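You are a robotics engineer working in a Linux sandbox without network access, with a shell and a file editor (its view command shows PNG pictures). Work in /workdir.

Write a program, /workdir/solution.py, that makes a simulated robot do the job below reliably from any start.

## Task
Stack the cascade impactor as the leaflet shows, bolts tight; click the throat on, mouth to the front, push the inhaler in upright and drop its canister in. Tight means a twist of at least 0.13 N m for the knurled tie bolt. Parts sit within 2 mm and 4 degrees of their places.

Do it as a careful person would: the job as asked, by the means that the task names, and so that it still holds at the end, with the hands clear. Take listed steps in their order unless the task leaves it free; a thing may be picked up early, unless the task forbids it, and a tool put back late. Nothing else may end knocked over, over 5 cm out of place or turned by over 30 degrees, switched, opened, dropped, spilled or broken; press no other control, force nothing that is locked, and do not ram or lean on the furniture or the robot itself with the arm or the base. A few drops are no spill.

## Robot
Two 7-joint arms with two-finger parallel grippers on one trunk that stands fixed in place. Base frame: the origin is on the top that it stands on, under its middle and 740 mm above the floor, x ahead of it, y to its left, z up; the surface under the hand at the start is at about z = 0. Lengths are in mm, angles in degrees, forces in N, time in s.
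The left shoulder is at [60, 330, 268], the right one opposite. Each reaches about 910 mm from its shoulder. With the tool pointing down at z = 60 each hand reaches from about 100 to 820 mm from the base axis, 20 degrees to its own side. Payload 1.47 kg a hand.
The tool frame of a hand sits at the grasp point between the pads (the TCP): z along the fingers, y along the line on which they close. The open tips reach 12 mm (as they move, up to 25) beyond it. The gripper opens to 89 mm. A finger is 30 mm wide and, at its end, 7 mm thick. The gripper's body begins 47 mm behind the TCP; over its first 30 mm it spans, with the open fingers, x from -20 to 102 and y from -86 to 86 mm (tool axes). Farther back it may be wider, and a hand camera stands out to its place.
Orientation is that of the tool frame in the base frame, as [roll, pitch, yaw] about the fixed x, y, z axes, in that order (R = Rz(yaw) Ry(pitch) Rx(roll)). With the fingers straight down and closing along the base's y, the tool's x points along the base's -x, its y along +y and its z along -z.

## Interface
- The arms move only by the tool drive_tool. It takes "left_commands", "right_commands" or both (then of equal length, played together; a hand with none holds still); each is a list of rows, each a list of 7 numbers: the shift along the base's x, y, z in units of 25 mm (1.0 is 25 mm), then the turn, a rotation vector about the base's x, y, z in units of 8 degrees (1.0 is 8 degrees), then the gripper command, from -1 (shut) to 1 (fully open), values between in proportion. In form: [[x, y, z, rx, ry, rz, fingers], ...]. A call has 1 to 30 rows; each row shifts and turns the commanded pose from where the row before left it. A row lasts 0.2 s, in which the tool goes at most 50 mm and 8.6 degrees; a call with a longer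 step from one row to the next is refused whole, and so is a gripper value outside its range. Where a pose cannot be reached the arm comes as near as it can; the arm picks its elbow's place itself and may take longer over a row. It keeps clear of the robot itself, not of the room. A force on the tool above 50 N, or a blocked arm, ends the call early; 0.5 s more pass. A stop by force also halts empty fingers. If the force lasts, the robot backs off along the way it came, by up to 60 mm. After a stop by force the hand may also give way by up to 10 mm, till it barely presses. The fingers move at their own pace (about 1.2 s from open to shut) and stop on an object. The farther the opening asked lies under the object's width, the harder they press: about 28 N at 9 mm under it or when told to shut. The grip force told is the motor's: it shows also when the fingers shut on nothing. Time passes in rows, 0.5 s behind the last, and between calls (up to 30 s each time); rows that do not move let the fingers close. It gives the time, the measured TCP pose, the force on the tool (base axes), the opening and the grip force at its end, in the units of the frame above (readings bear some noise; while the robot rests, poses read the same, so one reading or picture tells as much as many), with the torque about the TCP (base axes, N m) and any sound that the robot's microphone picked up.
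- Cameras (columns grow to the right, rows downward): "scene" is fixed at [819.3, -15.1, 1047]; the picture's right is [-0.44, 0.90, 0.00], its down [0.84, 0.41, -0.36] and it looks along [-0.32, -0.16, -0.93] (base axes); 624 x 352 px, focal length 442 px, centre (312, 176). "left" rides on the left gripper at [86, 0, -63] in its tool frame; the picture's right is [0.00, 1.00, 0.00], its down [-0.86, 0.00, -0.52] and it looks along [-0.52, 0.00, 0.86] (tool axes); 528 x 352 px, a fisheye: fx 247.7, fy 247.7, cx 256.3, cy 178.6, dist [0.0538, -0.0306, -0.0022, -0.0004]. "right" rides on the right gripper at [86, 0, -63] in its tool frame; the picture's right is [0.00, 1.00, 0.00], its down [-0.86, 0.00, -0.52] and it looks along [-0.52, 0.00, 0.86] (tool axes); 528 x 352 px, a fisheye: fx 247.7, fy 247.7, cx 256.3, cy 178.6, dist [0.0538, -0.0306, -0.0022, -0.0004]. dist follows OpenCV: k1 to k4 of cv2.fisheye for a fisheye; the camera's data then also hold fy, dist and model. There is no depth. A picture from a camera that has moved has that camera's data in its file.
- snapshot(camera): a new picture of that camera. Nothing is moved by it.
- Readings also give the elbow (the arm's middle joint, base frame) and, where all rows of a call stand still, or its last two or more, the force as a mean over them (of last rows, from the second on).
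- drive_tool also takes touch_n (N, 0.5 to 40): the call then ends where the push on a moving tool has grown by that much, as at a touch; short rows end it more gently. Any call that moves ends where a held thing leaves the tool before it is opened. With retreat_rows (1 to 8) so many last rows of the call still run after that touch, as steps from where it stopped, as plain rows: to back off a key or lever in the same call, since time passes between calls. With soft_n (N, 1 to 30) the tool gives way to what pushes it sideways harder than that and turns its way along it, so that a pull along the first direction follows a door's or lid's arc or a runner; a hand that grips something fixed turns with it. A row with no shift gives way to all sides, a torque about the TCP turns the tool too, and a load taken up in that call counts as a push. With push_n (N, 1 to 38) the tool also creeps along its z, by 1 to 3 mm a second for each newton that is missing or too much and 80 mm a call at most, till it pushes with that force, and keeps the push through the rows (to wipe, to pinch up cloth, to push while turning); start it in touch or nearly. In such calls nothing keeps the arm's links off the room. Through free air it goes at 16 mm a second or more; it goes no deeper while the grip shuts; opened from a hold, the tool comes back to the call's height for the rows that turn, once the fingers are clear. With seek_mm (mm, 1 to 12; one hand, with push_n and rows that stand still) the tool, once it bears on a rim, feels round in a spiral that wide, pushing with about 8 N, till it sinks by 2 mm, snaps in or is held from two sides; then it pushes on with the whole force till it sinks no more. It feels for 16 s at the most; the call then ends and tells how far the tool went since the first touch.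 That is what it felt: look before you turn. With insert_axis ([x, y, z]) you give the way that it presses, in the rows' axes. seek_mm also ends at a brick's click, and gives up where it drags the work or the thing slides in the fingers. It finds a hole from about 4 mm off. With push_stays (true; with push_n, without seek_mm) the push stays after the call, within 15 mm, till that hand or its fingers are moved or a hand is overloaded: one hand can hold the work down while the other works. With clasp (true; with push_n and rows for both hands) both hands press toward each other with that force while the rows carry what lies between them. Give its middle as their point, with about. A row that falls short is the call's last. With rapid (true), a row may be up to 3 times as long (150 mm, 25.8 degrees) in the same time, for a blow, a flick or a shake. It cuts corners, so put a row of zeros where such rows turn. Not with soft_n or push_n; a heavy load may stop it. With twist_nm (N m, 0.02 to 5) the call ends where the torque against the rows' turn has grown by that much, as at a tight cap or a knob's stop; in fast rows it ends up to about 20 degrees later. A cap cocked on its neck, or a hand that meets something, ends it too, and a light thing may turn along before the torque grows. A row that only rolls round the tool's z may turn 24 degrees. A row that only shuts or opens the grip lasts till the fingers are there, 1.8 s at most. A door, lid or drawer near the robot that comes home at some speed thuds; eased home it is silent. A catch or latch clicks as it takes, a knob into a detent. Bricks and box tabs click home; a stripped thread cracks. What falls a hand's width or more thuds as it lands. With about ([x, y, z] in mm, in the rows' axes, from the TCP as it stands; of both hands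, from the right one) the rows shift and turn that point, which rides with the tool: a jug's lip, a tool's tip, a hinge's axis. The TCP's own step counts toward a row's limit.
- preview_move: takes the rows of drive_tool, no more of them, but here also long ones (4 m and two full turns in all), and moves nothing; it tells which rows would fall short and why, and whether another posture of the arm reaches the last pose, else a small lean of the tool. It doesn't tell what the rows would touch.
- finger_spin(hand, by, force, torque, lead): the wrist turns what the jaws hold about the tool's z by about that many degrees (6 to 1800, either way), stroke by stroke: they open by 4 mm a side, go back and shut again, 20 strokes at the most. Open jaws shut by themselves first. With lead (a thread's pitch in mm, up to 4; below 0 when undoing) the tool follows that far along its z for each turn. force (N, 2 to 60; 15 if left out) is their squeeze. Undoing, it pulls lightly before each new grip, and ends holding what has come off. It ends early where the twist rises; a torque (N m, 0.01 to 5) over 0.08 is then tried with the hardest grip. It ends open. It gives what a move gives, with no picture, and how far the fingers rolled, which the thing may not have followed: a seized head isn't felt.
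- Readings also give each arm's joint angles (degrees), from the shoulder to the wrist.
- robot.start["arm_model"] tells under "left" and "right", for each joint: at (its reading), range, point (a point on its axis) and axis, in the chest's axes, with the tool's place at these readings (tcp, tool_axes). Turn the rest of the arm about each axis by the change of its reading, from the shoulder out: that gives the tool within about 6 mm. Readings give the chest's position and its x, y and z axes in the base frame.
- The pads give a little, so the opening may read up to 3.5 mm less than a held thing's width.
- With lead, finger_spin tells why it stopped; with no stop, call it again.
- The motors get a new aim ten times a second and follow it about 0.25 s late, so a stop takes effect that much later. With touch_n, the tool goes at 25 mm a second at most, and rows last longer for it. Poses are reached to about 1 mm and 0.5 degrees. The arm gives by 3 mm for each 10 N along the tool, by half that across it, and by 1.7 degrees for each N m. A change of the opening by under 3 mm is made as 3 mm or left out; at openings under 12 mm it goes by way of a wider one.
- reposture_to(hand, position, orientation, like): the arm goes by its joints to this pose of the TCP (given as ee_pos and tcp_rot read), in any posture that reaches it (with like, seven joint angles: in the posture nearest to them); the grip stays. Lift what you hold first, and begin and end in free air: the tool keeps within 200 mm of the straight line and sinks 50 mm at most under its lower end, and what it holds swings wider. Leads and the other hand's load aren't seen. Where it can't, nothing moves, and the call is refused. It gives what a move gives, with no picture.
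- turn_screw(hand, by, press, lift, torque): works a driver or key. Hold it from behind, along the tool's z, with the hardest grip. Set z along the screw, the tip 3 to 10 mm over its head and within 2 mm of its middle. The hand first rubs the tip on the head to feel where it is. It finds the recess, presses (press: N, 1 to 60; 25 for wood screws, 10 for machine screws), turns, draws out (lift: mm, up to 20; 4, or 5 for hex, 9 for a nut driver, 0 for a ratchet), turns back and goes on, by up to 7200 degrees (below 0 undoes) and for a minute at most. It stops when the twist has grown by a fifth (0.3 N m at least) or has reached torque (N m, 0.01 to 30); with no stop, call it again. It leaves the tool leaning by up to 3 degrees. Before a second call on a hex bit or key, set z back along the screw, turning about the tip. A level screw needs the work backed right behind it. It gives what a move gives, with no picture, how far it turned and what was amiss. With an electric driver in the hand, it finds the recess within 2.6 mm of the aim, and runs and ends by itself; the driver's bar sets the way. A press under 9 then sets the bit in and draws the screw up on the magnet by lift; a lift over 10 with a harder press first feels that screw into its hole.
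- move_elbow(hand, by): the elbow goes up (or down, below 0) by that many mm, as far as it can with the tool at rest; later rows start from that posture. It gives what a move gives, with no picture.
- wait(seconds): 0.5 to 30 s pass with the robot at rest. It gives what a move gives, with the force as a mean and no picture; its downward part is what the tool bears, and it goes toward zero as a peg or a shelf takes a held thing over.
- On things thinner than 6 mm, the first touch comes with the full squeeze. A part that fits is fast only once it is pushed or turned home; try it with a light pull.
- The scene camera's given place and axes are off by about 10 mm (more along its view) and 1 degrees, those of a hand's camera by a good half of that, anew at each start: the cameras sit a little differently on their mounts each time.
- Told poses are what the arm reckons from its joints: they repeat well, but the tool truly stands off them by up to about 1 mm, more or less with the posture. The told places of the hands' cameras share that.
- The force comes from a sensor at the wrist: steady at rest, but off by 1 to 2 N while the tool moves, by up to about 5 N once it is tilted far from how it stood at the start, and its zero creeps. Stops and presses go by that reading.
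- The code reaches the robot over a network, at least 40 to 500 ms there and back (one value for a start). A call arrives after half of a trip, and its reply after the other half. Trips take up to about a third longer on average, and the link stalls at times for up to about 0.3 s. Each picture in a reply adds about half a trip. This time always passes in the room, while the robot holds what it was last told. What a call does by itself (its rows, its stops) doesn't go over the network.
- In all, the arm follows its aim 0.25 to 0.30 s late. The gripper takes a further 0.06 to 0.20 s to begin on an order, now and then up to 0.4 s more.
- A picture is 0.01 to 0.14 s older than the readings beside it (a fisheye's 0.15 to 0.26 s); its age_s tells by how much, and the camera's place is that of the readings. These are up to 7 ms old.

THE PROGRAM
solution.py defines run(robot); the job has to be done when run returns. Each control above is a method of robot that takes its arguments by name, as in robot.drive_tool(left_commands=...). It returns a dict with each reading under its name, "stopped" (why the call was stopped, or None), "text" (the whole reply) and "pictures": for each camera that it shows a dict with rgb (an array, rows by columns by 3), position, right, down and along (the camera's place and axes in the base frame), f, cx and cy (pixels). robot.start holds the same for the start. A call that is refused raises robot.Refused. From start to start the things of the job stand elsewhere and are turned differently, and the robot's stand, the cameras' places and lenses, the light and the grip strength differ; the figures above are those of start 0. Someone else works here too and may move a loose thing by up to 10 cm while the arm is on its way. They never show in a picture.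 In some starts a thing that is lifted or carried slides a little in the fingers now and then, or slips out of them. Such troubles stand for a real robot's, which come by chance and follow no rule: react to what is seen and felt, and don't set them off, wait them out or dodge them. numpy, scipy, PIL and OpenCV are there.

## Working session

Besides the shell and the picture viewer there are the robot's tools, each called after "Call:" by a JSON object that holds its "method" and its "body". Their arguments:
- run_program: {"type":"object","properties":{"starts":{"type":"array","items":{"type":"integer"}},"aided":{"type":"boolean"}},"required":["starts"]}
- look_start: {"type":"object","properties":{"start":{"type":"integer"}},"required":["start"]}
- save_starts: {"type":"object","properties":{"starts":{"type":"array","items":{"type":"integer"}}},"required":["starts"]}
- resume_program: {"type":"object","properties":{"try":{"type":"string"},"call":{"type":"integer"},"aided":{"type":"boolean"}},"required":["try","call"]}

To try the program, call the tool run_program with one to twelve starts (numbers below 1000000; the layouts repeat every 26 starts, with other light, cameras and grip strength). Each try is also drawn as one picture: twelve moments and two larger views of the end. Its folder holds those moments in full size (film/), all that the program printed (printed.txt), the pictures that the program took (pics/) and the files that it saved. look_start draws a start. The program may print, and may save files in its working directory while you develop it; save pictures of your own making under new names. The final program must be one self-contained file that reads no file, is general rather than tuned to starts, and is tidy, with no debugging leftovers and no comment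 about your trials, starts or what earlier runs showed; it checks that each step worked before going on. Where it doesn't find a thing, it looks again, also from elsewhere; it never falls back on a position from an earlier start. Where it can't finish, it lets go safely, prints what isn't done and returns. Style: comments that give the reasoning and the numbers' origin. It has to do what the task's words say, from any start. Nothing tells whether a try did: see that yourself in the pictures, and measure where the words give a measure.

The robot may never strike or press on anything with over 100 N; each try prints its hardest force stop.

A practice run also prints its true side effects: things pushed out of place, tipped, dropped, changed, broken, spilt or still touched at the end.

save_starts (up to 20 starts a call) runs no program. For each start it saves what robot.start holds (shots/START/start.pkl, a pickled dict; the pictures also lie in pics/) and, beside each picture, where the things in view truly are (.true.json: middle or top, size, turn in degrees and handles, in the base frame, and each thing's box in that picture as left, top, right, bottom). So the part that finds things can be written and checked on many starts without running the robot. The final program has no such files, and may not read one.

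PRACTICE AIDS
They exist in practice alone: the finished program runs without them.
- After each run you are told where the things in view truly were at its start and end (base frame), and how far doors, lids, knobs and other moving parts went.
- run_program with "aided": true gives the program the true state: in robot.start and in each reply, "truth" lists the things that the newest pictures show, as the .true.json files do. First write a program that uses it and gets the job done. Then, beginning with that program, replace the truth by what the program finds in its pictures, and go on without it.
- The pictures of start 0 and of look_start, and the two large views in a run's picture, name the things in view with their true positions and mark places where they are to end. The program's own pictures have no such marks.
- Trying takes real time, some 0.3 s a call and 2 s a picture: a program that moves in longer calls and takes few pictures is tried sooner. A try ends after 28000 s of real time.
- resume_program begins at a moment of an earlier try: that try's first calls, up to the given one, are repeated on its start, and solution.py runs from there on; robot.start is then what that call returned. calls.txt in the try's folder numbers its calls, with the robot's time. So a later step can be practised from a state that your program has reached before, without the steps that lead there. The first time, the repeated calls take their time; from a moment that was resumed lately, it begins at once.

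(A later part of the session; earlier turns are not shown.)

```bash
cd /workdir; cat src/e_* src/f_*
```

```text
# ---------------------------------------------------------------------------
# An arm
# ---------------------------------------------------------------------------

UPPER_ARM, FOREARM = 297.7, 351.2  # from the arm's model


def camera_pose(picture):
    axes = np.transpose([picture[key] for key in ("right", "down", "along")])
    return Pose(picture["position"], Rotation.from_matrix(axes).as_matrix())


class Arm:
    """The readings, the camera and the moves of one arm."""

    def __init__(self, robot, side):
        self.robot, self.side = robot, side
        self.read(robot.start)
        self.camera = self.tool.inverse @ camera_pose(robot.start["pictures"][side])
        self.sign = 1 if side == "left" else -1
        self.shoulder = np.array(robot.start["chest position"]) + [60, 330 * self.sign, 0]
        self.asked = FULL_OPENING
        self.mount = np.zeros(6)
        self.grey = None  # the boards' colour as this camera gives it
        self.held = None  # the part in the fingers
        self.grip = None  # its pose in the tool's frame
        self.held_width = 0.0

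    def reading(self, name):
        return np.array(self.reply[f"{self.side}_{name}"], float)

    def read(self, reply):
        self.reply = reply
        axes = Rotation.from_euler("xyz", self.reading("tcp_rot"), degrees=True).as_matrix()
        self.tool = Pose(self.reading("ee_pos"), axes)

    @property
    def opening(self):
        return float(self.reading("opening"))

    @property
    def heard(self):
        """Whether a catch took during the last call."""
        return any(sound in str(self.reply.get("heard")) for sound in ("snap", "click"))

    def twist(self):
        """The torque about the upright, at rest."""
        self.stand(3)
        return self.reading("ft_torque")[2]

    def outward_yaw(self, place):
        """The yaw with the camera on the far side; the wrist rolls as far either way from it."""
        return bearing(place - self.shoulder) + 180

    def roll(self, pose):
        return wrap(pose.yaw - self.outward_yaw(pose.place))

    def roll_now(self):
        """Like roll, but beyond half a turn too: the last joint tells which way it has gone."""
        joint = self.sign * self.reading("joint angles")[6]
        return joint + wrap(self.roll(self.tool) - joint)

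    def posture(self, pose):
        """The span from the shoulder to the wrist, and how far the wrist is bent and rolled, with
        the elbow on top. In the arm's model the wrist's joint lies 247 mm behind the TCP and 76 mm
        aside, and the forearm's axis runs 12.75 degrees under the line from the elbow to it."""
        behind, along = pose.point([0, 0, -246.8]) - self.shoulder, pose.axes[:, 2]
        aside = behind - (behind @ along) * along
        for _ in range(4):
            wrist = behind - 76 * aside / length(aside)
            span = length(wrist)
            cosine = (span ** 2 + FOREARM ** 2 - UPPER_ARM ** 2) / (2 * span * FOREARM)
            pitch = math.asin(wrist[2] / span) - math.acos(min(cosine, 1)) - math.radians(12.75)
            forearm = math.cos(pitch) * heading(bearing(wrist)) + math.sin(pitch) * UP
            aside = forearm - (forearm @ along) * along
        return span, math.degrees(math.acos(forearm @ along)), bearing(aside @ pose.axes)

    def look(self):
        time.sleep(0.5)  # the arm is still settling, and a picture is up to 0.26 s old
        picture = self.robot.snapshot(camera=self.side)["pictures"][self.side]
        self.tool = camera_pose(picture) @ self.camera.inverse
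        view = View(picture, self.mount)
        view.mask_gripper(self.tool, self.opening)
        view.tool = self.tool  #DEV
        return view

    def drive(self, steps, **options):
        """Plays rows of a shift and a turn each. Returns why they were stopped, if they were."""
        fingers = 2 * self.asked / FULL_OPENING - 1
        rows = [[*map(float, step / [25, 25, 25, 8, 8, 8]), fingers] for step in np.array(steps)]
        for first in range(0, len(rows), 30):
            commands = {f"{self.side}_commands": rows[first:first + 30]}
            self.read(self.robot.drive_tool(**commands, **options))
            if self.reply["stopped"]:
                break
        if self.reply["stopped"] or self.reply.get("heard"): trace("   stop", str(self.reply["stopped"]).replace("the force on the tool changed by as much as was asked; the commanded pose now lies on the row's line, as far along as the tool got", "touch"), self.reply.get("heard"), self.opening)  #DEV
        if self.held:
            self.held.put(self.tool @ self.grip)
            if self.opening < 0.8 * self.held_width:
                self.held = None
                raise Lost
        return self.reply["stopped"]

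    def stand(self, rows=1, **options):
        return self.drive(np.zeros((rows, 6)), **options)

    def set_opening(self, opening):
        self.asked = opening
        self.stand()

    def shift(self, way, pace=30.0, **options):
        count = max(1, math.ceil(length(way) / pace))
        return self.drive([[*np.divide(way, count), 0, 0, 0]] * count, **options)

    def way_to(self, goal, pace):
        """Poses along a straight line, a row apart, rolling the way that the wrist has room. It
        has little while the tool leans far, so the tool is righted for the way."""
        def stop(pose, roll):
            yaw = self.outward_yaw(pose.place) + roll
            return np.r_[pose.place, yaw, turn_between(attitude(0), turn(-yaw * UP) @ pose.axes)]

        stops = [stop(self.tool, self.roll_now()), stop(goal, self.roll(goal))]
        if math.hypot(apart(*stops), stops[1][3] - stops[0][3]) > 20:
            stops[1:1] = [np.r_[end[:4], end[4:] * 25 / max(length(end[4:]), 25)] for end in stops]
        way = stops[:1]
        for start, end in zip(stops, stops[1:]):
            count = math.ceil(max(length((end - start)[:3]) / pace, length((end - start)[3:]) / 8))
            way.extend(np.linspace(start, end, count + 1)[1:])
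        return [Pose(step[:3], turn(step[3] * UP) @ turn(step[4:]) @ attitude(0)) for step in way]

    def follow(self, poses, pace, **options):
        """Goes through some poses, at most pace mm a row."""
        steps = []
        for before, after in zip(poses, poses[1:]):
            step = np.r_[after.place - before.place, turn_between(before.axes, after.axes)]
            count = math.ceil(max(length(step[:3]) / pace, length(step[3:]) / 8.5, 1))
            steps += [step / count] * count
        return self.drive(steps or np.zeros((1, 6)), **options)

    def move(self, goal, pace, **options):
        return self.follow(self.way_to(goal, pace), pace, **options)

    def go(self, goal, within=4.0, pace=40.0):
        """Moves through free air, and makes sure of having arrived."""
        for _ in range(3):
            stopped = self.move(goal, pace)
            if stopped:
                raise Trouble(f"the {self.side} arm was stopped: {stopped}")
            miss = length(goal.place - self.tool.place)
            askew = length(turn_between(self.tool.axes, goal.axes))
            if miss < within and askew < max(within, 0.6):
                return
        if miss > within + 1.5 or askew > within + 1.5:
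            raise Trouble(f"the {self.side} arm does not reach {goal.place.round()}")

    def let_go(self, room):
        self.held = None
        self.set_opening(min(self.opening + room, FULL_OPENING))

    def lift_elbow(self):
        """Left to itself the elbow drifts aside and down, till the forearm meets the leaflet.
        The fifth joint reads about 0 while the elbow is on top."""
        if abs(self.reading("joint angles")[4]) > 20:
            before = self.reading("joint angles")  #DEV
            self.read(self.robot.move_elbow(hand=self.side, by=200))
            trace("   elbow", self.side, before.round(), self.reading("joint angles").round(), self.reply["stopped"])  #DEV


# ---------------------------------------------------------------------------
# The parts
# ---------------------------------------------------------------------------

ANY_WAY = tuple(range(0, 360, 15))
ON_END = turn([90, 0, 0])


class Hold(NamedTuple):
    """Where the pads can take a part, whichever way it lies."""
    middle: tuple                 # the point between them
    width: float
    twists: tuple = ()            # the tool's yaws against the part's; none if it is round there
    axes: np.ndarray = np.eye(3)  # ON_END: they close along its axis instead


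class Kind(NamedTuple):
    name: str
    shape: Shape
    colours: tuple           # pairs of a patch and the names that its colour may have
    holds: tuple             # for when it has fallen; the rest is for when it stands
    width: float             # the opening that is read with it in the fingers
    tips: float              # how far over its foot the fingertips hold it
    period: int = 0          # it looks the same after this turn; 0 if it is round
    twists: tuple = ANY_WAY  # the tool's yaws against its own in which it is held
    ahead: float = 0.0       # how far in front of its axis it is held
    stand: Shape = None      # what it stands in, if it cannot by itself


def round_holds(z, width, height):
    return Hold((0, 0, z), width), Hold((0, 0, height / 2), height, (0, 180), ON_END)


def stage_kind(colour):
    return Kind(f"{colour} stage", STAGE, ((ring(25.2, 18) + ring(27, 12), {colour}),),
                round_holds(10.5, 53.5, 22), 53.5, 4)


DARK = {"black", "grey"}
STAGE_KINDS = [stage_kind(c) for c in ("purple", "blue", "green", "yellow", "orange", "red")]
FILTER_KIND = Kind("filter", FILTER, ((ring(10, 11.2), {"pale"}), (ring(18, 4), {"black"})),
                   round_holds(6, 36, 11.5), 36, 6)
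CUP_KIND = Kind("cup", CUP, ((ring(10, 8.7), {"pale"}),), round_holds(6, 36, 12), 36, 6)
CONE_KIND = Kind("cone", CONE, ((ring(13, 36.4), {"pale"}),),
                 (Hold((0, 0, 7), 54, (90, 270)), Hold((0, 0, 30), 30)), 54, 4, 180, (90, 270))
BOLT_KIND = Kind("bolt", BOLT, ((ring(6, 120.2), DARK),),
                 (Hold((0, 0, 113), 21.8), Hold((0, 0, 80), 5)), 21.8, 107.5, stand=SLEEVE)
ROUND_MOUTH = (rectangle(22, 31, 10, 49.8) + rectangle(22, 31, 10, 21.9)
               + line((26, 0, 26), (26, 0, 46), 1).on_both_sides(16.2))
THROAT_KIND = Kind("throat", THROAT, ((ROUND_MOUTH, {"red", "orange"}),),
                   (Hold((1, 0, 38), 30, (0, 180)), Hold((10.6, 0, 38), 51, (90, 270))),
                   30, 25, 360, (0, 180), stand=SOCKET)
# Held with the camera over its mouthpiece, and a little forward so that the fingers stay off
# the throat.
INHALER_KIND = Kind("inhaler", INHALER, ((ring(14.4, 40) + ring(14.4, 50), {"teal", "blue"}),),
                    round_holds(40, 28.3, 56), 28.3, 8, 360, (0,), 3)
CANISTER_KIND = Kind("canister", CANISTER, ((ring(6, 54.3), {"pale"}),),
                     round_holds(35, 22.7, 54.5), 22.7, 42)


class Grasp(Pose):
    """The tool's pose in a part's frame, given by the middle of its fingertips. The slant is its
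    lean while the part stands, or lies on a side."""

    def __init__(self, tips, axes, width, slant, toll):
        super().__init__(tips - tip_reach(width) * axes[:, 2], axes)
        self.width, self.slant, self.toll = width, slant, toll


class Part(Thing):
    def __init__(self, kind):
        super().__init__(kind.shape, upright(np.zeros(3)))
        self.kind = kind
        self.found = False
        self.standing = True  # upright on a board or the table
        self.finder = None    # the arm that found it
        self.origin = None    # the pose from which it was taken

    @property
    def freedoms(self):
        return SLIDE if self.standing and not self.kind.period else SLIDE_AND_TURN

    @property
    def ups(self):
        """Directions in its frame, so that one is about upward however it has fallen."""
        if not self.kind.period:
            return [turn([0, tilt, 0]) @ UP for tilt in range(0, 181, 15)]
        return [way / length(way) for way in lattice([(-1, 1)] * 3, 1) if way.any()]

    def standing_grasps(self):
        """Upright ones are best. A leaning finger's corner dips, so it holds higher."""
        kind = self.kind
        for twist, lean in itertools.product(kind.twists, range(-24, 25, 6)):
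            tips = [kind.ahead * (1 + abs(lean) / 8), 0,
                    kind.tips + 15 * abs(math.sin(math.radians(lean)))]
            yield Grasp(tips, attitude(twist, lean), kind.width, lean, (lean / 6) ** 2)

    def fallen_grasps(self):
        """All those that close about level. Near the table, only a corner of the pads may get
        at the part; it is better held deep in their middle."""
        for rank, hold in enumerate(self.kind.holds):
            twists = hold.twists or bearing(self.axes[2]) + np.array(ANY_WAY)
            for twist, slant in itertools.product(twists, range(0, 360, 10)):
                axes = hold.axes @ attitude(twist, slant)
                lean = lean_of(self.axes @ axes)
                cant = math.degrees(math.asin(np.clip(self.axes[2] @ axes[:, 1], -1, 1)))
                if LEAST_LEAN <= lean <= MOST_LEAN and abs(cant) < 25:
                    toll = 5 * rank + ((lean - 15) / 20) ** 2 + (cant / 4) ** 2
                    for aside, depth in itertools.product((-11, -6, 0, 6, 11), (0, 3, 7, 12)):
                        yield Grasp(hold.middle + axes @ [aside, 0, depth], axes, hold.width, slant,
                                    toll + (aside / 6) ** 2 + ((12 - depth) / 4) ** 2)


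class Seat:
    """Where a part belongs: a place in the frame of its host, with a way out from it. The part
    is lined up by a picture `far` mm out, and goes on by touch from `near` mm out."""

    def __init__(self, host, place, far, near, way=UP, facing=None, sag=None):
        self.host, self.far, self.near = host, far, near
        self.place, self.way = np.array(place, float), np.array(way, float)
        self.facing = facing  # about which yaw of the tool, against the host's, it is in sight
        self.sag = sag        # how the part moves once it is let go
        self.spin = 0.0       # the part's yaw against the host's

    def pose(self, out=0.0):
        """The part's pose that many mm before it is home."""
        return self.host @ upright(self.place + out * self.way, self.spin)

    def hover(self):
        return self.pose(self.far)

    def rest(self):
        return self.pose() @ self.sag if self.sag else self.pose()

    @property
    def inward(self):
        return -self.host.axes @ self.way

    def short_of(self, part):
        """How many mm the part still has to go."""
        return float((self.host.own(part.place) - self.place) @ self.way)

    def poses_for(self, part, grasp):
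        """The poses in which a part that is held so can be put in."""
        for spin in range(0, 360, part.kind.period or 15):
            if self.facing is None or abs(wrap(spin + grasp.yaw - self.facing)) < 46:
                yield self.host @ upright(self.place, spin)

    def has(self, part):
        """Whether the part is in its place, as the task measures it."""
        rest = self.rest()
        yaw = wrap(part.yaw - rest.yaw, part.kind.period) if part.kind.period else 0
        return length(part.place - rest.place) < 2 and max((rest.inverse @ part).tilt, abs(yaw)) < 4
```

```bash
cd /workdir; cat src/g_*
```

```text
# ---------------------------------------------------------------------------
# The bench: what lies where, and how the hands get about over it
# ---------------------------------------------------------------------------

class Bench:
    def __init__(self, robot):
        self.robot = robot
        self.arms = [Arm(robot, "left"), Arm(robot, "right")]
        self.stages = [Part(kind) for kind in STAGE_KINDS]
        self.cups = [Part(CUP_KIND) for _ in range(5)]
        self.bolts = [Part(BOLT_KIND) for _ in range(2)]
        self.filter, self.cone, self.throat, self.inhaler, self.canister = map(
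            Part, (FILTER_KIND, CONE_KIND, THROAT_KIND, INHALER_KIND, CANISTER_KIND))
        # In the order of the search: a small outline also fits inside a larger part.
        self.loose = [*self.stages, self.cone, self.throat, self.inhaler, *self.bolts,
                      self.canister, self.filter, *self.cups]
        self.trunk = Thing(TRUNK, upright(np.zeros(3)))
        self.leaflet = None
        self.boards = []
        self.stands = []    # the sleeves and the socket on the boards
        self.stack = None   # the base with what is stacked on it
        self.fittings = []  # the parts that sit on the stack off its axis, or turned

    def things(self, without=None):
        things = [self.trunk, self.leaflet, *self.boards, *self.stands, self.stack, *self.fittings]
        things += [part for part in self.loose if part.found]
        return [thing for thing in things if thing not in (None, without)]

    def screens(self, thing):
        """What may hide some of a thing."""
        return [other for other in self.things(without=thing) if other is not self.leaflet
                and other not in self.boards and apart(other.place, thing.place) < 150]

    def nearest_arm(self, place):
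        return min(self.arms, key=lambda arm: apart(arm.shoulder, place))

    def use(self, arm):
        for other in self.arms:
            if other is not arm:
                self.park(other)
        return arm

    def park(self, arm):
        """Out of the other arm's way, and above the leaflet."""
        place = at_height(arm.shoulder + [370, 100 * arm.sign, 0], 330)
        if length(place - arm.tool.place) > 20:
            roll = np.clip(arm.roll_now(), -110, 110)
            self.travel(arm, Pose(place, attitude(arm.outward_yaw(place) + roll)), 290)

    def travel(self, arm, goal, lowest=0.0):
        """Takes the tool to a pose, over whatever is in the way. A part is carried gently and no
        higher than it must be, so that it has not far to fall."""
        relief = Relief(self.things(without=arm.held))
        hull = hand_hull(round(arm.opening if arm.held else max(arm.opening, arm.asked)))
        room, pace = (10, 20) if arm.held else (22, 40)
        if arm.held:
            hull = np.vstack([hull, arm.grip.point(arm.held.shape.corners)])
        way = arm.way_to(goal, pace)
        line = np.array([pose.place[2] for pose in way])
        needed = line + [room - relief.headroom(pose.point(hull), 14) for pose in way]
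        needed = maximum_filter1d(np.maximum(needed, lowest), 3)  # the arm cuts corners
        ends = [0, -1] if arm.held else slice(None)
        needed[ends] = np.maximum(needed, line)[ends]
        heights = np.minimum(np.maximum.accumulate(needed), np.maximum.accumulate(needed[::-1])[::-1])
        way = [Pose(at_height(pose.place, z), pose.axes) for pose, z in zip(way, heights)]
        stopped = arm.follow([arm.tool, way[0], *way], pace)
        if stopped:
            raise Trouble(f"the {arm.side} arm was stopped: {stopped}")
        arm.lift_elbow()
        if length(goal.place - arm.tool.place) > 2:
            arm.go(goal, pace=pace)

    def look_around(self, arm, middle, z, rolls):
        """Pictures of a place from several sides, from as near over it as the hand can get."""
        self.use(arm)
        if not arm.held:
            arm.asked = FULL_OPENING
        relief, views = Relief(self.things(without=arm.held)), []
        for roll in sorted(rolls, reverse=bool(arm.roll_now() > 0)):
            yaw = arm.outward_yaw(middle) + roll
            pose = Pose(at_height(middle - 0.08 * z * heading(yaw), z), attitude(yaw))
            for _ in range(40):
                if relief.headroom(pose.point(hand_hull(FULL_OPENING)), 14) < 22:
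                    pose = pose.shifted(10 * UP)
                elif arm.posture(pose)[0] > UPPER_ARM + FOREARM - 40:
                    pose = pose.shifted(10 * heading(arm.outward_yaw(pose.place)))
            # Things that have not been found yet are passed well above.
            self.travel(arm, pose, 240 if apart(pose.place, arm.tool.place) > 80 else z)
            views.append(arm.look())
        return views

    def survey(self):
        """Finds the large things from afar; then each hand looks over one board and the base,
        which also tells how its camera truly sits; then the parts are found."""
        self.find_large_things()
        areas = []
        for arm, board in zip(self.arms, self.boards):
            views = self.look_around(arm, board.place, 265, (-110, 0, 110))
            pairs = [self.look_around(arm, self.stack.place, z, (-90, 90)) for z in (180, 95)]
            self.calibrate(arm, board, views, pairs)
            areas.append(Area(arm, views, board.place, 170, 1))
            leaflet, score = Ground(views, self.leaflet.place, 50).find(LEAFLET)
            trace("leaflet", self.leaflet.place, self.leaflet.yaw, leaflet.place, leaflet.yaw, float(score))  #DEV
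            if arm is self.nearest_arm(leaflet.place) and score > 0.6:
                self.leaflet = leaflet
        for part in self.loose:
            if not self.locate(part, areas):
                self.search(part)
            if part.kind.stand and part.standing:
                self.stands.append(Thing(part.kind.stand, part))

    def find_large_things(self):
        picture = self.robot.start["pictures"]["scene"]
        for _ in range(3):
            ground, things, scores = Ground([View(picture)], np.array([400, -50, 0]), 500), [], []
            for shape in (BOARD, BOARD, BASE, LEAFLET):
                thing, score = ground.find(shape, things)
                things, scores = things + [thing], scores + [score]
            trace("large", np.array(scores))  #DEV
            if min(scores) > 0.42:
                *boards, self.stack, self.leaflet = things
                self.boards = sorted(boards, key=lambda board: -board.place[1])
                return
            for arm in self.arms:  # an arm may be in the way
                self.park(arm)
            picture = self.robot.snapshot(camera="scene")["pictures"]["scene"]
        raise Trouble("the boards, the base and the leaflet were not all found")

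    def calibrate(self, arm, board, far, pairs):
        """Corrects the camera's mount till the board and the base stand at one place each in all
        the views. Edges can be mistaken at first, so the best of several beginnings is kept."""
        views = far + sum(pairs, [])
        rough = [Ground(views, board.place, 60).find(BOARD)[0],
                 Ground(views, self.stack.place, 130).find(BASE)[0]]
        results = []
        for offset in np.vstack([np.zeros(3), 6 * np.eye(3), -6 * np.eye(3)]):
            arm.mount[:] = [*offset, 0, 0, 0]
            plates = [Thing(plate.shape, plate) for plate in rough]
            fit_together([(views, plate) for plate in plates], SLIDE_AND_TURN,
                         (24, 18, 13, 9, 6, 4, 2, 1.5), mount=arm.mount)
            score = np.mean([agreement(views, plate) for plate in plates])
            results.append((score, arm.mount.copy(), plates))
        score, arm.mount[:], plates = max(results, key=lambda result: result[0])
        trace("calibrated", arm.side, arm.mount, np.array([r[0] for r in results]), plates[1].place, plates[1].yaw)  #DEV
        if score < 0.5:
            raise Trouble(f"the {arm.side} camera's pictures do not fit the board and the base")
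        board.put(plates[0])
        self.stack.put(plates[1])
        # The arm's own error changes with its posture, but not as the wrist rolls. So the base
        # may stand a little differently for each pair of views from opposite sides.
        scenes = [(far, board)] + [(pair, Thing(BASE, self.stack)) for pair in pairs]
        fit_together(scenes, SLIDE, (3, 2, 1.5, 1.5), mount=arm.mount)
        trace("   then", arm.mount, *[thing.place for _, thing in scenes[1:]])  #DEV
        surface = board.point(lattice(((-115, 115), (-115, 115), (BOARD_TOP, BOARD_TOP)), 20))
        arm.grey = np.median(np.vstack([view.colours(surface) for view in far]), axis=0)

    def has_colours(self, area, thing, kind):
        """Whether the patches that show have their colours. Bare metal is pale only while it
        faces up; else it mirrors what lies about."""
        for patch, names in kind.colours:
            colours = colours_on(area.views, thing, patch) / area.arm.grey
            if (len(colours) > 4 and ("pale" not in names or thing.tilt < 20)
                    and colour_name(np.percentile(colours, 20, 0)) not in names):
                return False
        return True

    def locate(self, part, areas):
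        """Finds a part that stands on a board, clear of the things that are known."""
        relief, seen = Relief(self.things(without=part)), []
        for area in areas:
            allowed = np.zeros(area.edges.shape, bool)
            level = np.abs(area.levels - BOARD_TOP - part.shape.corners[:, 2].min()).argmin()
            allowed[level] = relief.heights(area.xy, 10) == BOARD_TOP
            sightings = itertools.islice(area.sightings(part.kind, [UP], allowed), 8)
            seen += [(score, thing, area) for thing, score in sightings]
        for score, thing, area in sorted(seen, key=lambda sighting: -sighting[0]):
            thing = Thing(part.shape + (part.kind.stand or Shape()),
                          Pose(at_height(thing.place, BOARD_TOP), thing.axes))
            if (fit(area.views, thing, part.freedoms, (3, 2, 1.5)) > 0.5
                    and self.has_colours(area, thing, part.kind)):
                part.put(thing)
                part.found, part.finder = True, area.arm
                trace("located", part.kind.name, part.place, part.yaw, float(score), agreement(area.views, thing))  #DEV
                return True
        return False

    def candidates(self, part, area, seat):
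        """The poses in which an area's pictures may show a part, the best first. It lies on the
        table or on something, and in nothing but its seat. Edges by known things count for less."""
        others = self.things(without=part)
        relief, bearers = Relief(others), Relief(set(others) - {self.trunk, self.leaflet})
        area.weights = np.where(relief.heights(area.xy, 5) > BOARD_TOP, 0.6, 1)
        levels, highest = area.levels[:, None, None], bearers.heights(area.xy, round(part.shape.radius))
        allowed = (levels > -5) & (levels < highest + 5)
        things = []
        for thing, score in itertools.islice(area.sightings(part.kind, part.ups, allowed), 16):
            fit(area.views, thing, FREE, (5, 4, 3, 2, 1.5, 1.5), self.screens(thing))
            borne = borne_out(area.views, thing, self.screens(thing)); trace("   candidate", thing.middle, "tilt %.0f yaw %.0f" % (thing.tilt, bearing(thing.axes[:, 2]) if thing.tilt > 20 else thing.yaw), float(score), borne.sum(), len(borne), relief.headroom(thing.middle[None]), bearers.headroom(thing.corners, 8))  #DEV
            if (relief.headroom(thing.middle[None]) > -3 and thing.corners[:, 2].min() > -7
                    and bearers.headroom(thing.corners, 8) < 8):
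                things.append(thing)
        if seat:
            things.append(Thing(part.shape, seat.rest()))
            fit(area.views, things[-1], SLIDE, (3, 2, 1.5), self.screens(things[-1]))
        borne = {thing: borne_out(area.views, thing, self.screens(thing)) for thing in things}
        return sorted((thing for thing in things if borne[thing].sum() > 0.5 * len(borne[thing]) + 5),
                      key=lambda thing: len(borne[thing]) - 2 * borne[thing].sum())

    def scan(self, place, z, radius, cell):
        arm = self.nearest_arm(place)
        return Area(arm, self.look_around(arm, place, z, (-110, 0, 110)), place, radius, cell)

    def search(self, part, seat=None):
        """Looks for a part that is not where it was: round there first, then all over the table.
        What may be the part is looked at again from close by."""
        part.found = False
        spots = lattice(((300, 540), (-420, 420), (0, 0)), 280)
        for spot in [at_height(part.place, 0), *sorted(spots, key=lambda s: apart(s, part.place))]:
            trace("search", part.kind.name, spot)  #DEV
            tried = []
            for rough in self.candidates(part, self.scan(spot, 265, 200, 2), seat):
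                if all(apart(rough.middle, place) > 20 for place in tried):
                    tried.append(rough.middle)
                    area = self.scan(rough.middle, rough.top + 75, 20, 1)
                    for thing in self.candidates(part, area, seat):
                        if self.has_colours(area, thing, part.kind):
                            self.adopt(part, thing, area)
                            return
        raise Trouble(f"the {part.kind.name} was not found")

    def adopt(self, part, thing, area):
        """A part that lies nearly on the table or a board lies just on it."""
        floor = float(Relief(self.boards).heights(thing.middle))
        level = abs(wrap(thing.tilt, 180)) < 6
        if abs(thing.corners[:, 2].min() - floor) < 4:
            middle = thing.middle
            if level:
                up = UP if thing.tilt < 90 else -UP
                thing.axes = Rotation.align_vectors([up], [thing.axes[:, 2]])[0].as_matrix() @ thing.axes
            thing.place += at_height(middle - thing.middle, floor - thing.corners[:, 2].min())
            fit(area.views, thing, SLIDE_AND_TURN, (2, 1.5), self.screens(thing))
        part.put(thing)
        part.found, part.finder, part.standing = True, area.arm, thing.tilt < 0.1
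        trace("found", part.kind.name, part.middle, part.tilt, part.yaw)  #DEV
```

```bash
cd /workdir; cat src/h_*
```

```text
# ---------------------------------------------------------------------------
# Taking a part and bringing it to its seat
# ---------------------------------------------------------------------------

def awkwardness(arm, tool, width, relief):
    """What it costs to have the tool there and on its way there: crowding by other things, an arm
    that is nearly straight or folded, and a wrist that is nearly straight or at the end of its
    roll (175 degrees)."""
    lean = lean_of(tool.axes)
    righted = Pose(tool.place + 70 * UP, attitude(tool.yaw, np.clip(lean, -25, 25)))
    spans, bends, rolls = np.abs([arm.posture(pose) for pose in (tool, righted)]).T
    spare, span, bend, roll = UPPER_ARM + FOREARM - max(spans), min(spans), min(bends), max(rolls)
    if spare < 14 or span < 190 or bend < 15 or roll > 164:
        return math.inf
    wants = np.maximum([(35 - spare) / 10, (280 - span) / 20, (35 - bend) / 5, (roll / 110) ** 2], 0)
    return relief.crowding(tool.point(hand_hull(width + 12))) + wants @ wants


class Handling(Bench):
    def plan(self, part, seat):
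        """Chooses an arm and a grasp, and where the part goes: to its seat (None) or, if it has
        fallen, to a free place first. There it stands up, or is a quarter turn nearer to it."""
        def to_seat(arm, grasp):
            if LEAST_LEAN <= wrap(grasp.slant) <= MOST_LEAN and abs(grasp.axes[2, 1]) < 0.01:
                yield 0, seat.poses_for(part, grasp), True

        def aside(arm, grasp):
            if part.kind.stand:
                yield from to_seat(arm, grasp)
            for lean in wrap(grasp.slant + np.arange(0, 360, 90)):
                if LEAST_LEAN <= lean <= MOST_LEAN:
                    rest = Thing(part.shape, Pose(np.zeros(3), attitude(0, lean) @ grasp.axes.T))
                    rest.place = -at_height(rest.middle, rest.corners[:, 2].min())
                    turns = round(rest.tilt / 90)
                    if turns or not part.kind.stand:
                        toll = 60 * turns + ((lean - 15) / 20) ** 2
                        yield toll, (place @ rest for place in places[arm]), False

        choice = part.standing and self.choose(part, part.standing_grasps(), to_seat)
        if not choice:
            places = {arm: self.free_places(arm, part) for arm in self.arms}
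            choice = self.choose(part, part.fallen_grasps(), aside)
        if not choice:
            raise Trouble(f"neither hand can take the {part.kind.name} to its place")
        arm, grasp, goal, seated = choice
        seat.spin = goal.yaw - seat.host.yaw
        return arm, grasp, None if seated else goal

    def choose(self, part, grasps, goals):
        """The least awkward arm, grasp and goal; `goals` offers lots of them with a toll each."""
        here, there = Relief(self.things()), Relief(self.things(without=part))
        takings = [(grasp.toll + awkwardness(arm, part @ grasp, grasp.width, here)
                    + (0 if arm is part.finder else 6), arm, grasp)
                   for grasp, arm in itertools.product(grasps, self.arms)]
        least, choice = 300, None
        for cost, arm, grasp in sorted(takings, key=lambda taking: taking[0]):
            for toll, poses, seated in goals(arm, grasp) if cost < least else ():
                for pose in poses if cost + toll < least else ():
                    total = cost + toll + awkwardness(arm, pose @ grasp, grasp.width, there)
                    if total < least:
                        least, choice = total, (arm, grasp, pose, seated)
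                        info = (arm.side, "toll %.0f take %.0f goal %.0f total %.0f" % (grasp.toll, cost, toll, total), "lean %.0f %.0f" % (lean_of((part @ grasp).axes), lean_of((pose @ grasp).axes)), "roll %.0f %.0f" % (arm.roll(part @ grasp), arm.roll(pose @ grasp)), grasp.width, pose.place, "tilt %.0f %.0f" % (part.tilt, pose.tilt))  #DEV
        trace("plan", part.kind.name, *(info if choice else ()))  #DEV
        return choice

    def free_places(self, arm, part):
        """Some level places, each with a yaw at which the hand can lean far either way. The table
        surely is there between the boards and the trunk."""
        relief, radius = Relief(self.things(without=part)), part.shape.radius + 20
        corners = np.vstack([board.corners for board in self.boards] + [self.trunk.place])
        table = cv2.convexHull(np.float32(corners[:, :2]))
        disc = np.array([r * heading(a) for r in np.arange(0, radius, 6) for a in range(0, 360, 10)])
        places = []
        for place in lattice(((240, 660), (-500, 340), (0, 0)), 30):
            heights = relief.heights(place + disc)
            if (cv2.pointPolygonTest(table, tuple(place[:2]), True) > radius
                    and heights.min() == heights.max() <= BOARD_TOP):
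                place = at_height(place, heights[0])
                for yaw in range(0, 360, 30):
                    tools = [Pose(place + 35 * UP, attitude(yaw, lean)) for lean in (-30, 60)]
                    cost = sum(awkwardness(arm, tool, 70, relief) for tool in tools)
                    places.append((cost + apart(place, part.place) / 100, upright(place, yaw)))
        return [place for _, place in sorted(places, key=lambda option: option[0])[:8]]

    def see(self, view, part, freedoms, doubt=0):
        """Refines a part's pose by a picture. Returns whether the picture bears it out. Where its
        place is in doubt by some mm, its rings can be mistaken for each other; a poor fit is then
        begun anew from places round about."""
        best, score, sight = None, 0, part.middle - view.eye
        if -sight[2] < 0.3 * length(sight):  # so flat a view tells only where it is sideways
            freedoms = np.array([[*heading(bearing(sight) + 90), 0, 0, 0]])
        for way in [np.zeros(3)] + [doubt * heading(a) for a in range(0, 360, 60) if doubt]:
            if score < 0.75:
                guess = Thing(part.shape, part.shifted(way))
                agreed = fit([view], guess, freedoms, screens=self.screens(part))
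                if agreed > score + 0.05:
                    best, score = guess, agreed
        trace("   see", part.kind.name, best and part.own(best.place), best and wrap(best.yaw - part.yaw), score)  #DEV
        if score > 0.5:
            part.put(best)
        return score > 0.5

    def take(self, arm, part, grasp):
        """Looks at the part from above and from close by, and grips it. Returns whether it is
        held; it may no longer be at its place."""
        def above(height):
            tool = part @ grasp
            away = UP - tool.axes[2, 1] * tool.axes[:, 1]  # along the pads
            return tool.shifted(height * away / away[2])

        self.use(arm).asked = grasp.width + 14
        tips = (part @ grasp).point([[x, 0, tip_reach(grasp.width)] for x in (-15, 15)])[:, 2].min()
        over = part.top - tips  # this far up, the fingers are clear of it
        self.travel(arm, above(max(over + 25, 75 - tips)))
        part.found = self.see(arm.look(), part, part.freedoms, doubt=3)
        if part.found:
            arm.go(above(over + 12))
            part.found = self.see(arm.look(), part, part.freedoms)
        if part.found:
            arm.go(above(over + 6), within=0.8)
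            if not arm.move(above(0), pace=5, touch_n=6) and self.grip(arm, part, grasp):
                return True
            arm.go(above(over + 25), pace=15)
        return False

    def grip(self, arm, part, grasp):
        """Shuts the fingers round the part and measures how it lies in them."""
        arm.set_opening(0)
        trace("   gripped", arm.opening, float(arm.reading("grip_force")), arm.tool.place - (part @ grasp).place)  #DEV
        part.axes = turn((arm.tool.yaw - (part @ grasp).yaw) * UP) @ part.axes  # the pads square it
        if abs(arm.opening - grasp.width) > 2.5 or not self.see(arm.look(), part, SLIDE):
            arm.set_opening(grasp.width + 14)
            return False
        arm.held, arm.grip, arm.held_width = part, arm.tool.inverse @ part, arm.opening
        part.origin = Pose(part.place, part.axes)
        return True

    def carry(self, arm, goal):
        self.travel(arm, goal @ arm.grip.inverse)

    def release(self, arm):
        """Lets go, and goes up till the fingertips are 25 mm over the part."""
        rise = arm.held.top + 25 - arm.tool.point([0, 0, tip_reach(arm.opening)])[2]
        arm.let_go(10)
        arm.shift(rise * UP, pace=15)

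    def set_down(self, arm, pose):
        """Lowers the part that is held to a pose, by touch, and lets go."""
        part = arm.held
        drop = 12 + (part.kind.stand.top if part.kind.stand and pose.tilt < 5 else 0)
        self.carry(arm, pose.shifted(drop * UP))
        arm.shift(-(drop + 10) * UP, pace=2, touch_n=4)
        trace("   set down", part.place - pose.place, arm.reading("force"), arm.reading("joint angles"))  #DEV
        self.release(arm)
        part.put(pose)

    def see_stack(self, views, rough=None):
        """Refines the pose of the stack, if the pictures bear it out; the fittings go along. Only
        the base's edges count, so that the errors of the stages' places don't add up."""
        stack = Thing(self.stack.shape, rough or self.stack)
        screens = self.fittings + [arm.held for arm in self.arms if arm.held]
        score = fit(views, stack, SLIDE_AND_TURN, screens=screens)
        trace("   stack", stack.place[:2], stack.yaw, score)  #DEV
        if score <= 0.5:
            return False
        for fitting in self.fittings:
            fitting.put(stack @ self.stack.inverse @ fitting)
        self.stack.put(stack)
        return True

    def find_stack(self, arm):
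        """Looks for the stack from several sides; it stands loose and may have been moved."""
        top = max(thing.top for thing in (self.stack, *self.fittings))
        hanging = length(arm.grip.place) if arm.held else 25
        for rolls in ((-70, 0, 70), (-120, -40, 40, 120)):
            trace("search stack")  #DEV
            views = self.look_around(arm, self.stack.place, max(top + hanging + 20, 180), rolls)
            rough, _ = Ground(views, self.stack.place, 130).find(BASE)
            if self.see_stack(views) or self.see_stack(views, rough):
                return
        raise Trouble("the stack was not found")

    def see_load(self, arm, view):
        """Measures how the part lies in the fingers now. Returns whether it has slid in them."""
        part, tool = arm.held, arm.tool
        before = tool @ arm.grip
        part.put(before)
        slid = not self.see(view, part, SLIDE) or length(part.place - before.place) > 1.8
        if slid:  # which way it went shows only in its size, so the best of several fits is kept
            guesses = [Thing(part.shape, before.shifted(tool.axes @ way))
                       for way in lattice(((-5, 5), (0, 0), (-5, 5)), 5)]
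            scores = [fit([view], guess, SHIFT, screens=self.fittings) for guess in guesses]
            part.put(guesses[np.argmax(scores)])
            trace("   SLID", (part.place - before.place) @ tool.axes, max(scores))  #DEV
        arm.grip = tool.inverse @ part
        return slid

    def see_host(self, view, seat):
        """Refines the pose of what has the seat. The throat hides the stack from over its mouth."""
        seen = seat.host in (self.throat, self.inhaler) or self.see_stack([view])
        if seat.host is self.stack:
            return seen
        return self.see(view, seat.host, SLIDE if seat.host is self.inhaler else SLIDE_AND_TURN)

    def line_up(self, arm, seat):
        """Brings the part in line with its seat. One picture shows both, so the errors of the
        camera's place fall out."""
        for _ in range(5):
            view = arm.look()
            if self.see_load(arm, view) and seat.host is self.stack:
                raise Slid  # these seats are so shallow that the height must be known
            if not self.see_host(view, seat):
                self.find_stack(arm)
                self.carry(arm, seat.hover())
            elif length(seat.hover().place - arm.held.place) > 3:
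                arm.go(seat.hover() @ arm.grip.inverse, within=1)
            else:
                arm.go(seat.pose(seat.near) @ arm.grip.inverse, within=0.5, pace=10)
                return
        raise Trouble(f"the {arm.held.kind.name} could not be lined up")

    def feel_home(self, arm, seat, force, beyond=3.0):
        """Moves the part along its way till it touches. Returns how far it then is from home."""
        arm.shift(seat.inward * (seat.short_of(arm.held) + beyond), pace=1.5, touch_n=force)
        trace("   felt", seat.host.own(arm.held.place) - seat.place, arm.reading("force"))  #DEV
        return seat.short_of(arm.held)

    def settle(self, arm, seat, force, rows=6):
        """Presses, giving way sideways, so that the seat's bevel centres the part. Returns how
        far it then is from home."""
        before = arm.tool  #DEV
        arm.stand(rows, push_n=force, soft_n=1, insert_axis=seat.inward.tolist())
        trace("   settled", seat.host.own(arm.held.place) - seat.place, "tool", before.own(arm.tool.place), turn_between(before.axes, arm.tool.axes), arm.reading("force"))  #DEV
        return seat.short_of(arm.held)

    def seat_part(self, arm, seat, insert):
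        """A picture doesn't tell well how far along its line of sight a part is. So where the
        part won't go in, it is next taken to lie higher or lower in the fingers."""
        self.carry(arm, seat.hover())
        for change in (0, 0, 1.5, -3, 4.5, -6, 3):
            if change and seat.host is self.stack:
                raise Slid
            sight = arm.grip.place - arm.camera.place
            arm.grip = arm.grip.shifted(change * sight / sight[2])
            self.line_up(arm, seat)
            if insert(arm, seat):
                return
            arm.shift(-seat.inward * (seat.far - seat.short_of(arm.held)), pace=6, soft_n=2)
        raise Trouble(f"the {arm.held.kind.name} does not go home")

    def is_seated(self, arm, part, seat):
        """Whether a picture shows the part at rest in its seat."""
        view = arm.look()
        self.see_host(view, seat)
        part.put(seat.rest())
        seen = self.see(view, part, SLIDE_AND_TURN if part in (self.cone, self.throat) else SLIDE)
        trace("   seated", seat.host.own(part.place) - seat.place)  #DEV
        return seen

    def bring(self, part, seat, insert):
        """One go at bringing a part to its seat. Returns whether it is there."""
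        arm, grasp, aside = self.plan(part, seat)
        if not self.take(arm, part, grasp):
            return False
        try:
            if aside:
                self.set_down(arm, aside)
            else:
                try:
                    self.seat_part(arm, seat, insert)
                except Slid:
                    print(f"The {part.kind.name} is set down, to be taken anew.")
                    self.set_down(arm, part.origin)
                    return False
                self.release(arm)
                if self.is_seated(arm, part, seat):
                    return True
        except Lost:
            print(f"The {part.kind.name} has slipped out of the fingers.")
            arm.set_opening(grasp.width + 10)
        part.found = False
        return False

    def install(self, part, seat, insert):
        """Takes a part to its seat and has `insert` put it in; looks for it anew where need be."""
        for _ in range(12):
            if not part.found:
                self.search(part, seat)
            if seat.has(part) or self.bring(part, seat, insert):
                self.loose.remove(part)
                return
        raise Trouble(f"the {part.kind.name} is not in its place")

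    def let_go_safely(self):
        """Puts back what a hand still holds, or else lowers it onto what is under it."""
        for arm in self.arms:
            with contextlib.suppress(Trouble, Lost, self.robot.Refused):
                if arm.held:
                    self.set_down(arm, arm.held.origin)
            with contextlib.suppress(Trouble, Lost, self.robot.Refused):
                if arm.held:
                    arm.shift(-arm.held.place[2] * UP, pace=5, touch_n=4)
                arm.let_go(8)
                arm.shift(60 * UP, pace=15)
```

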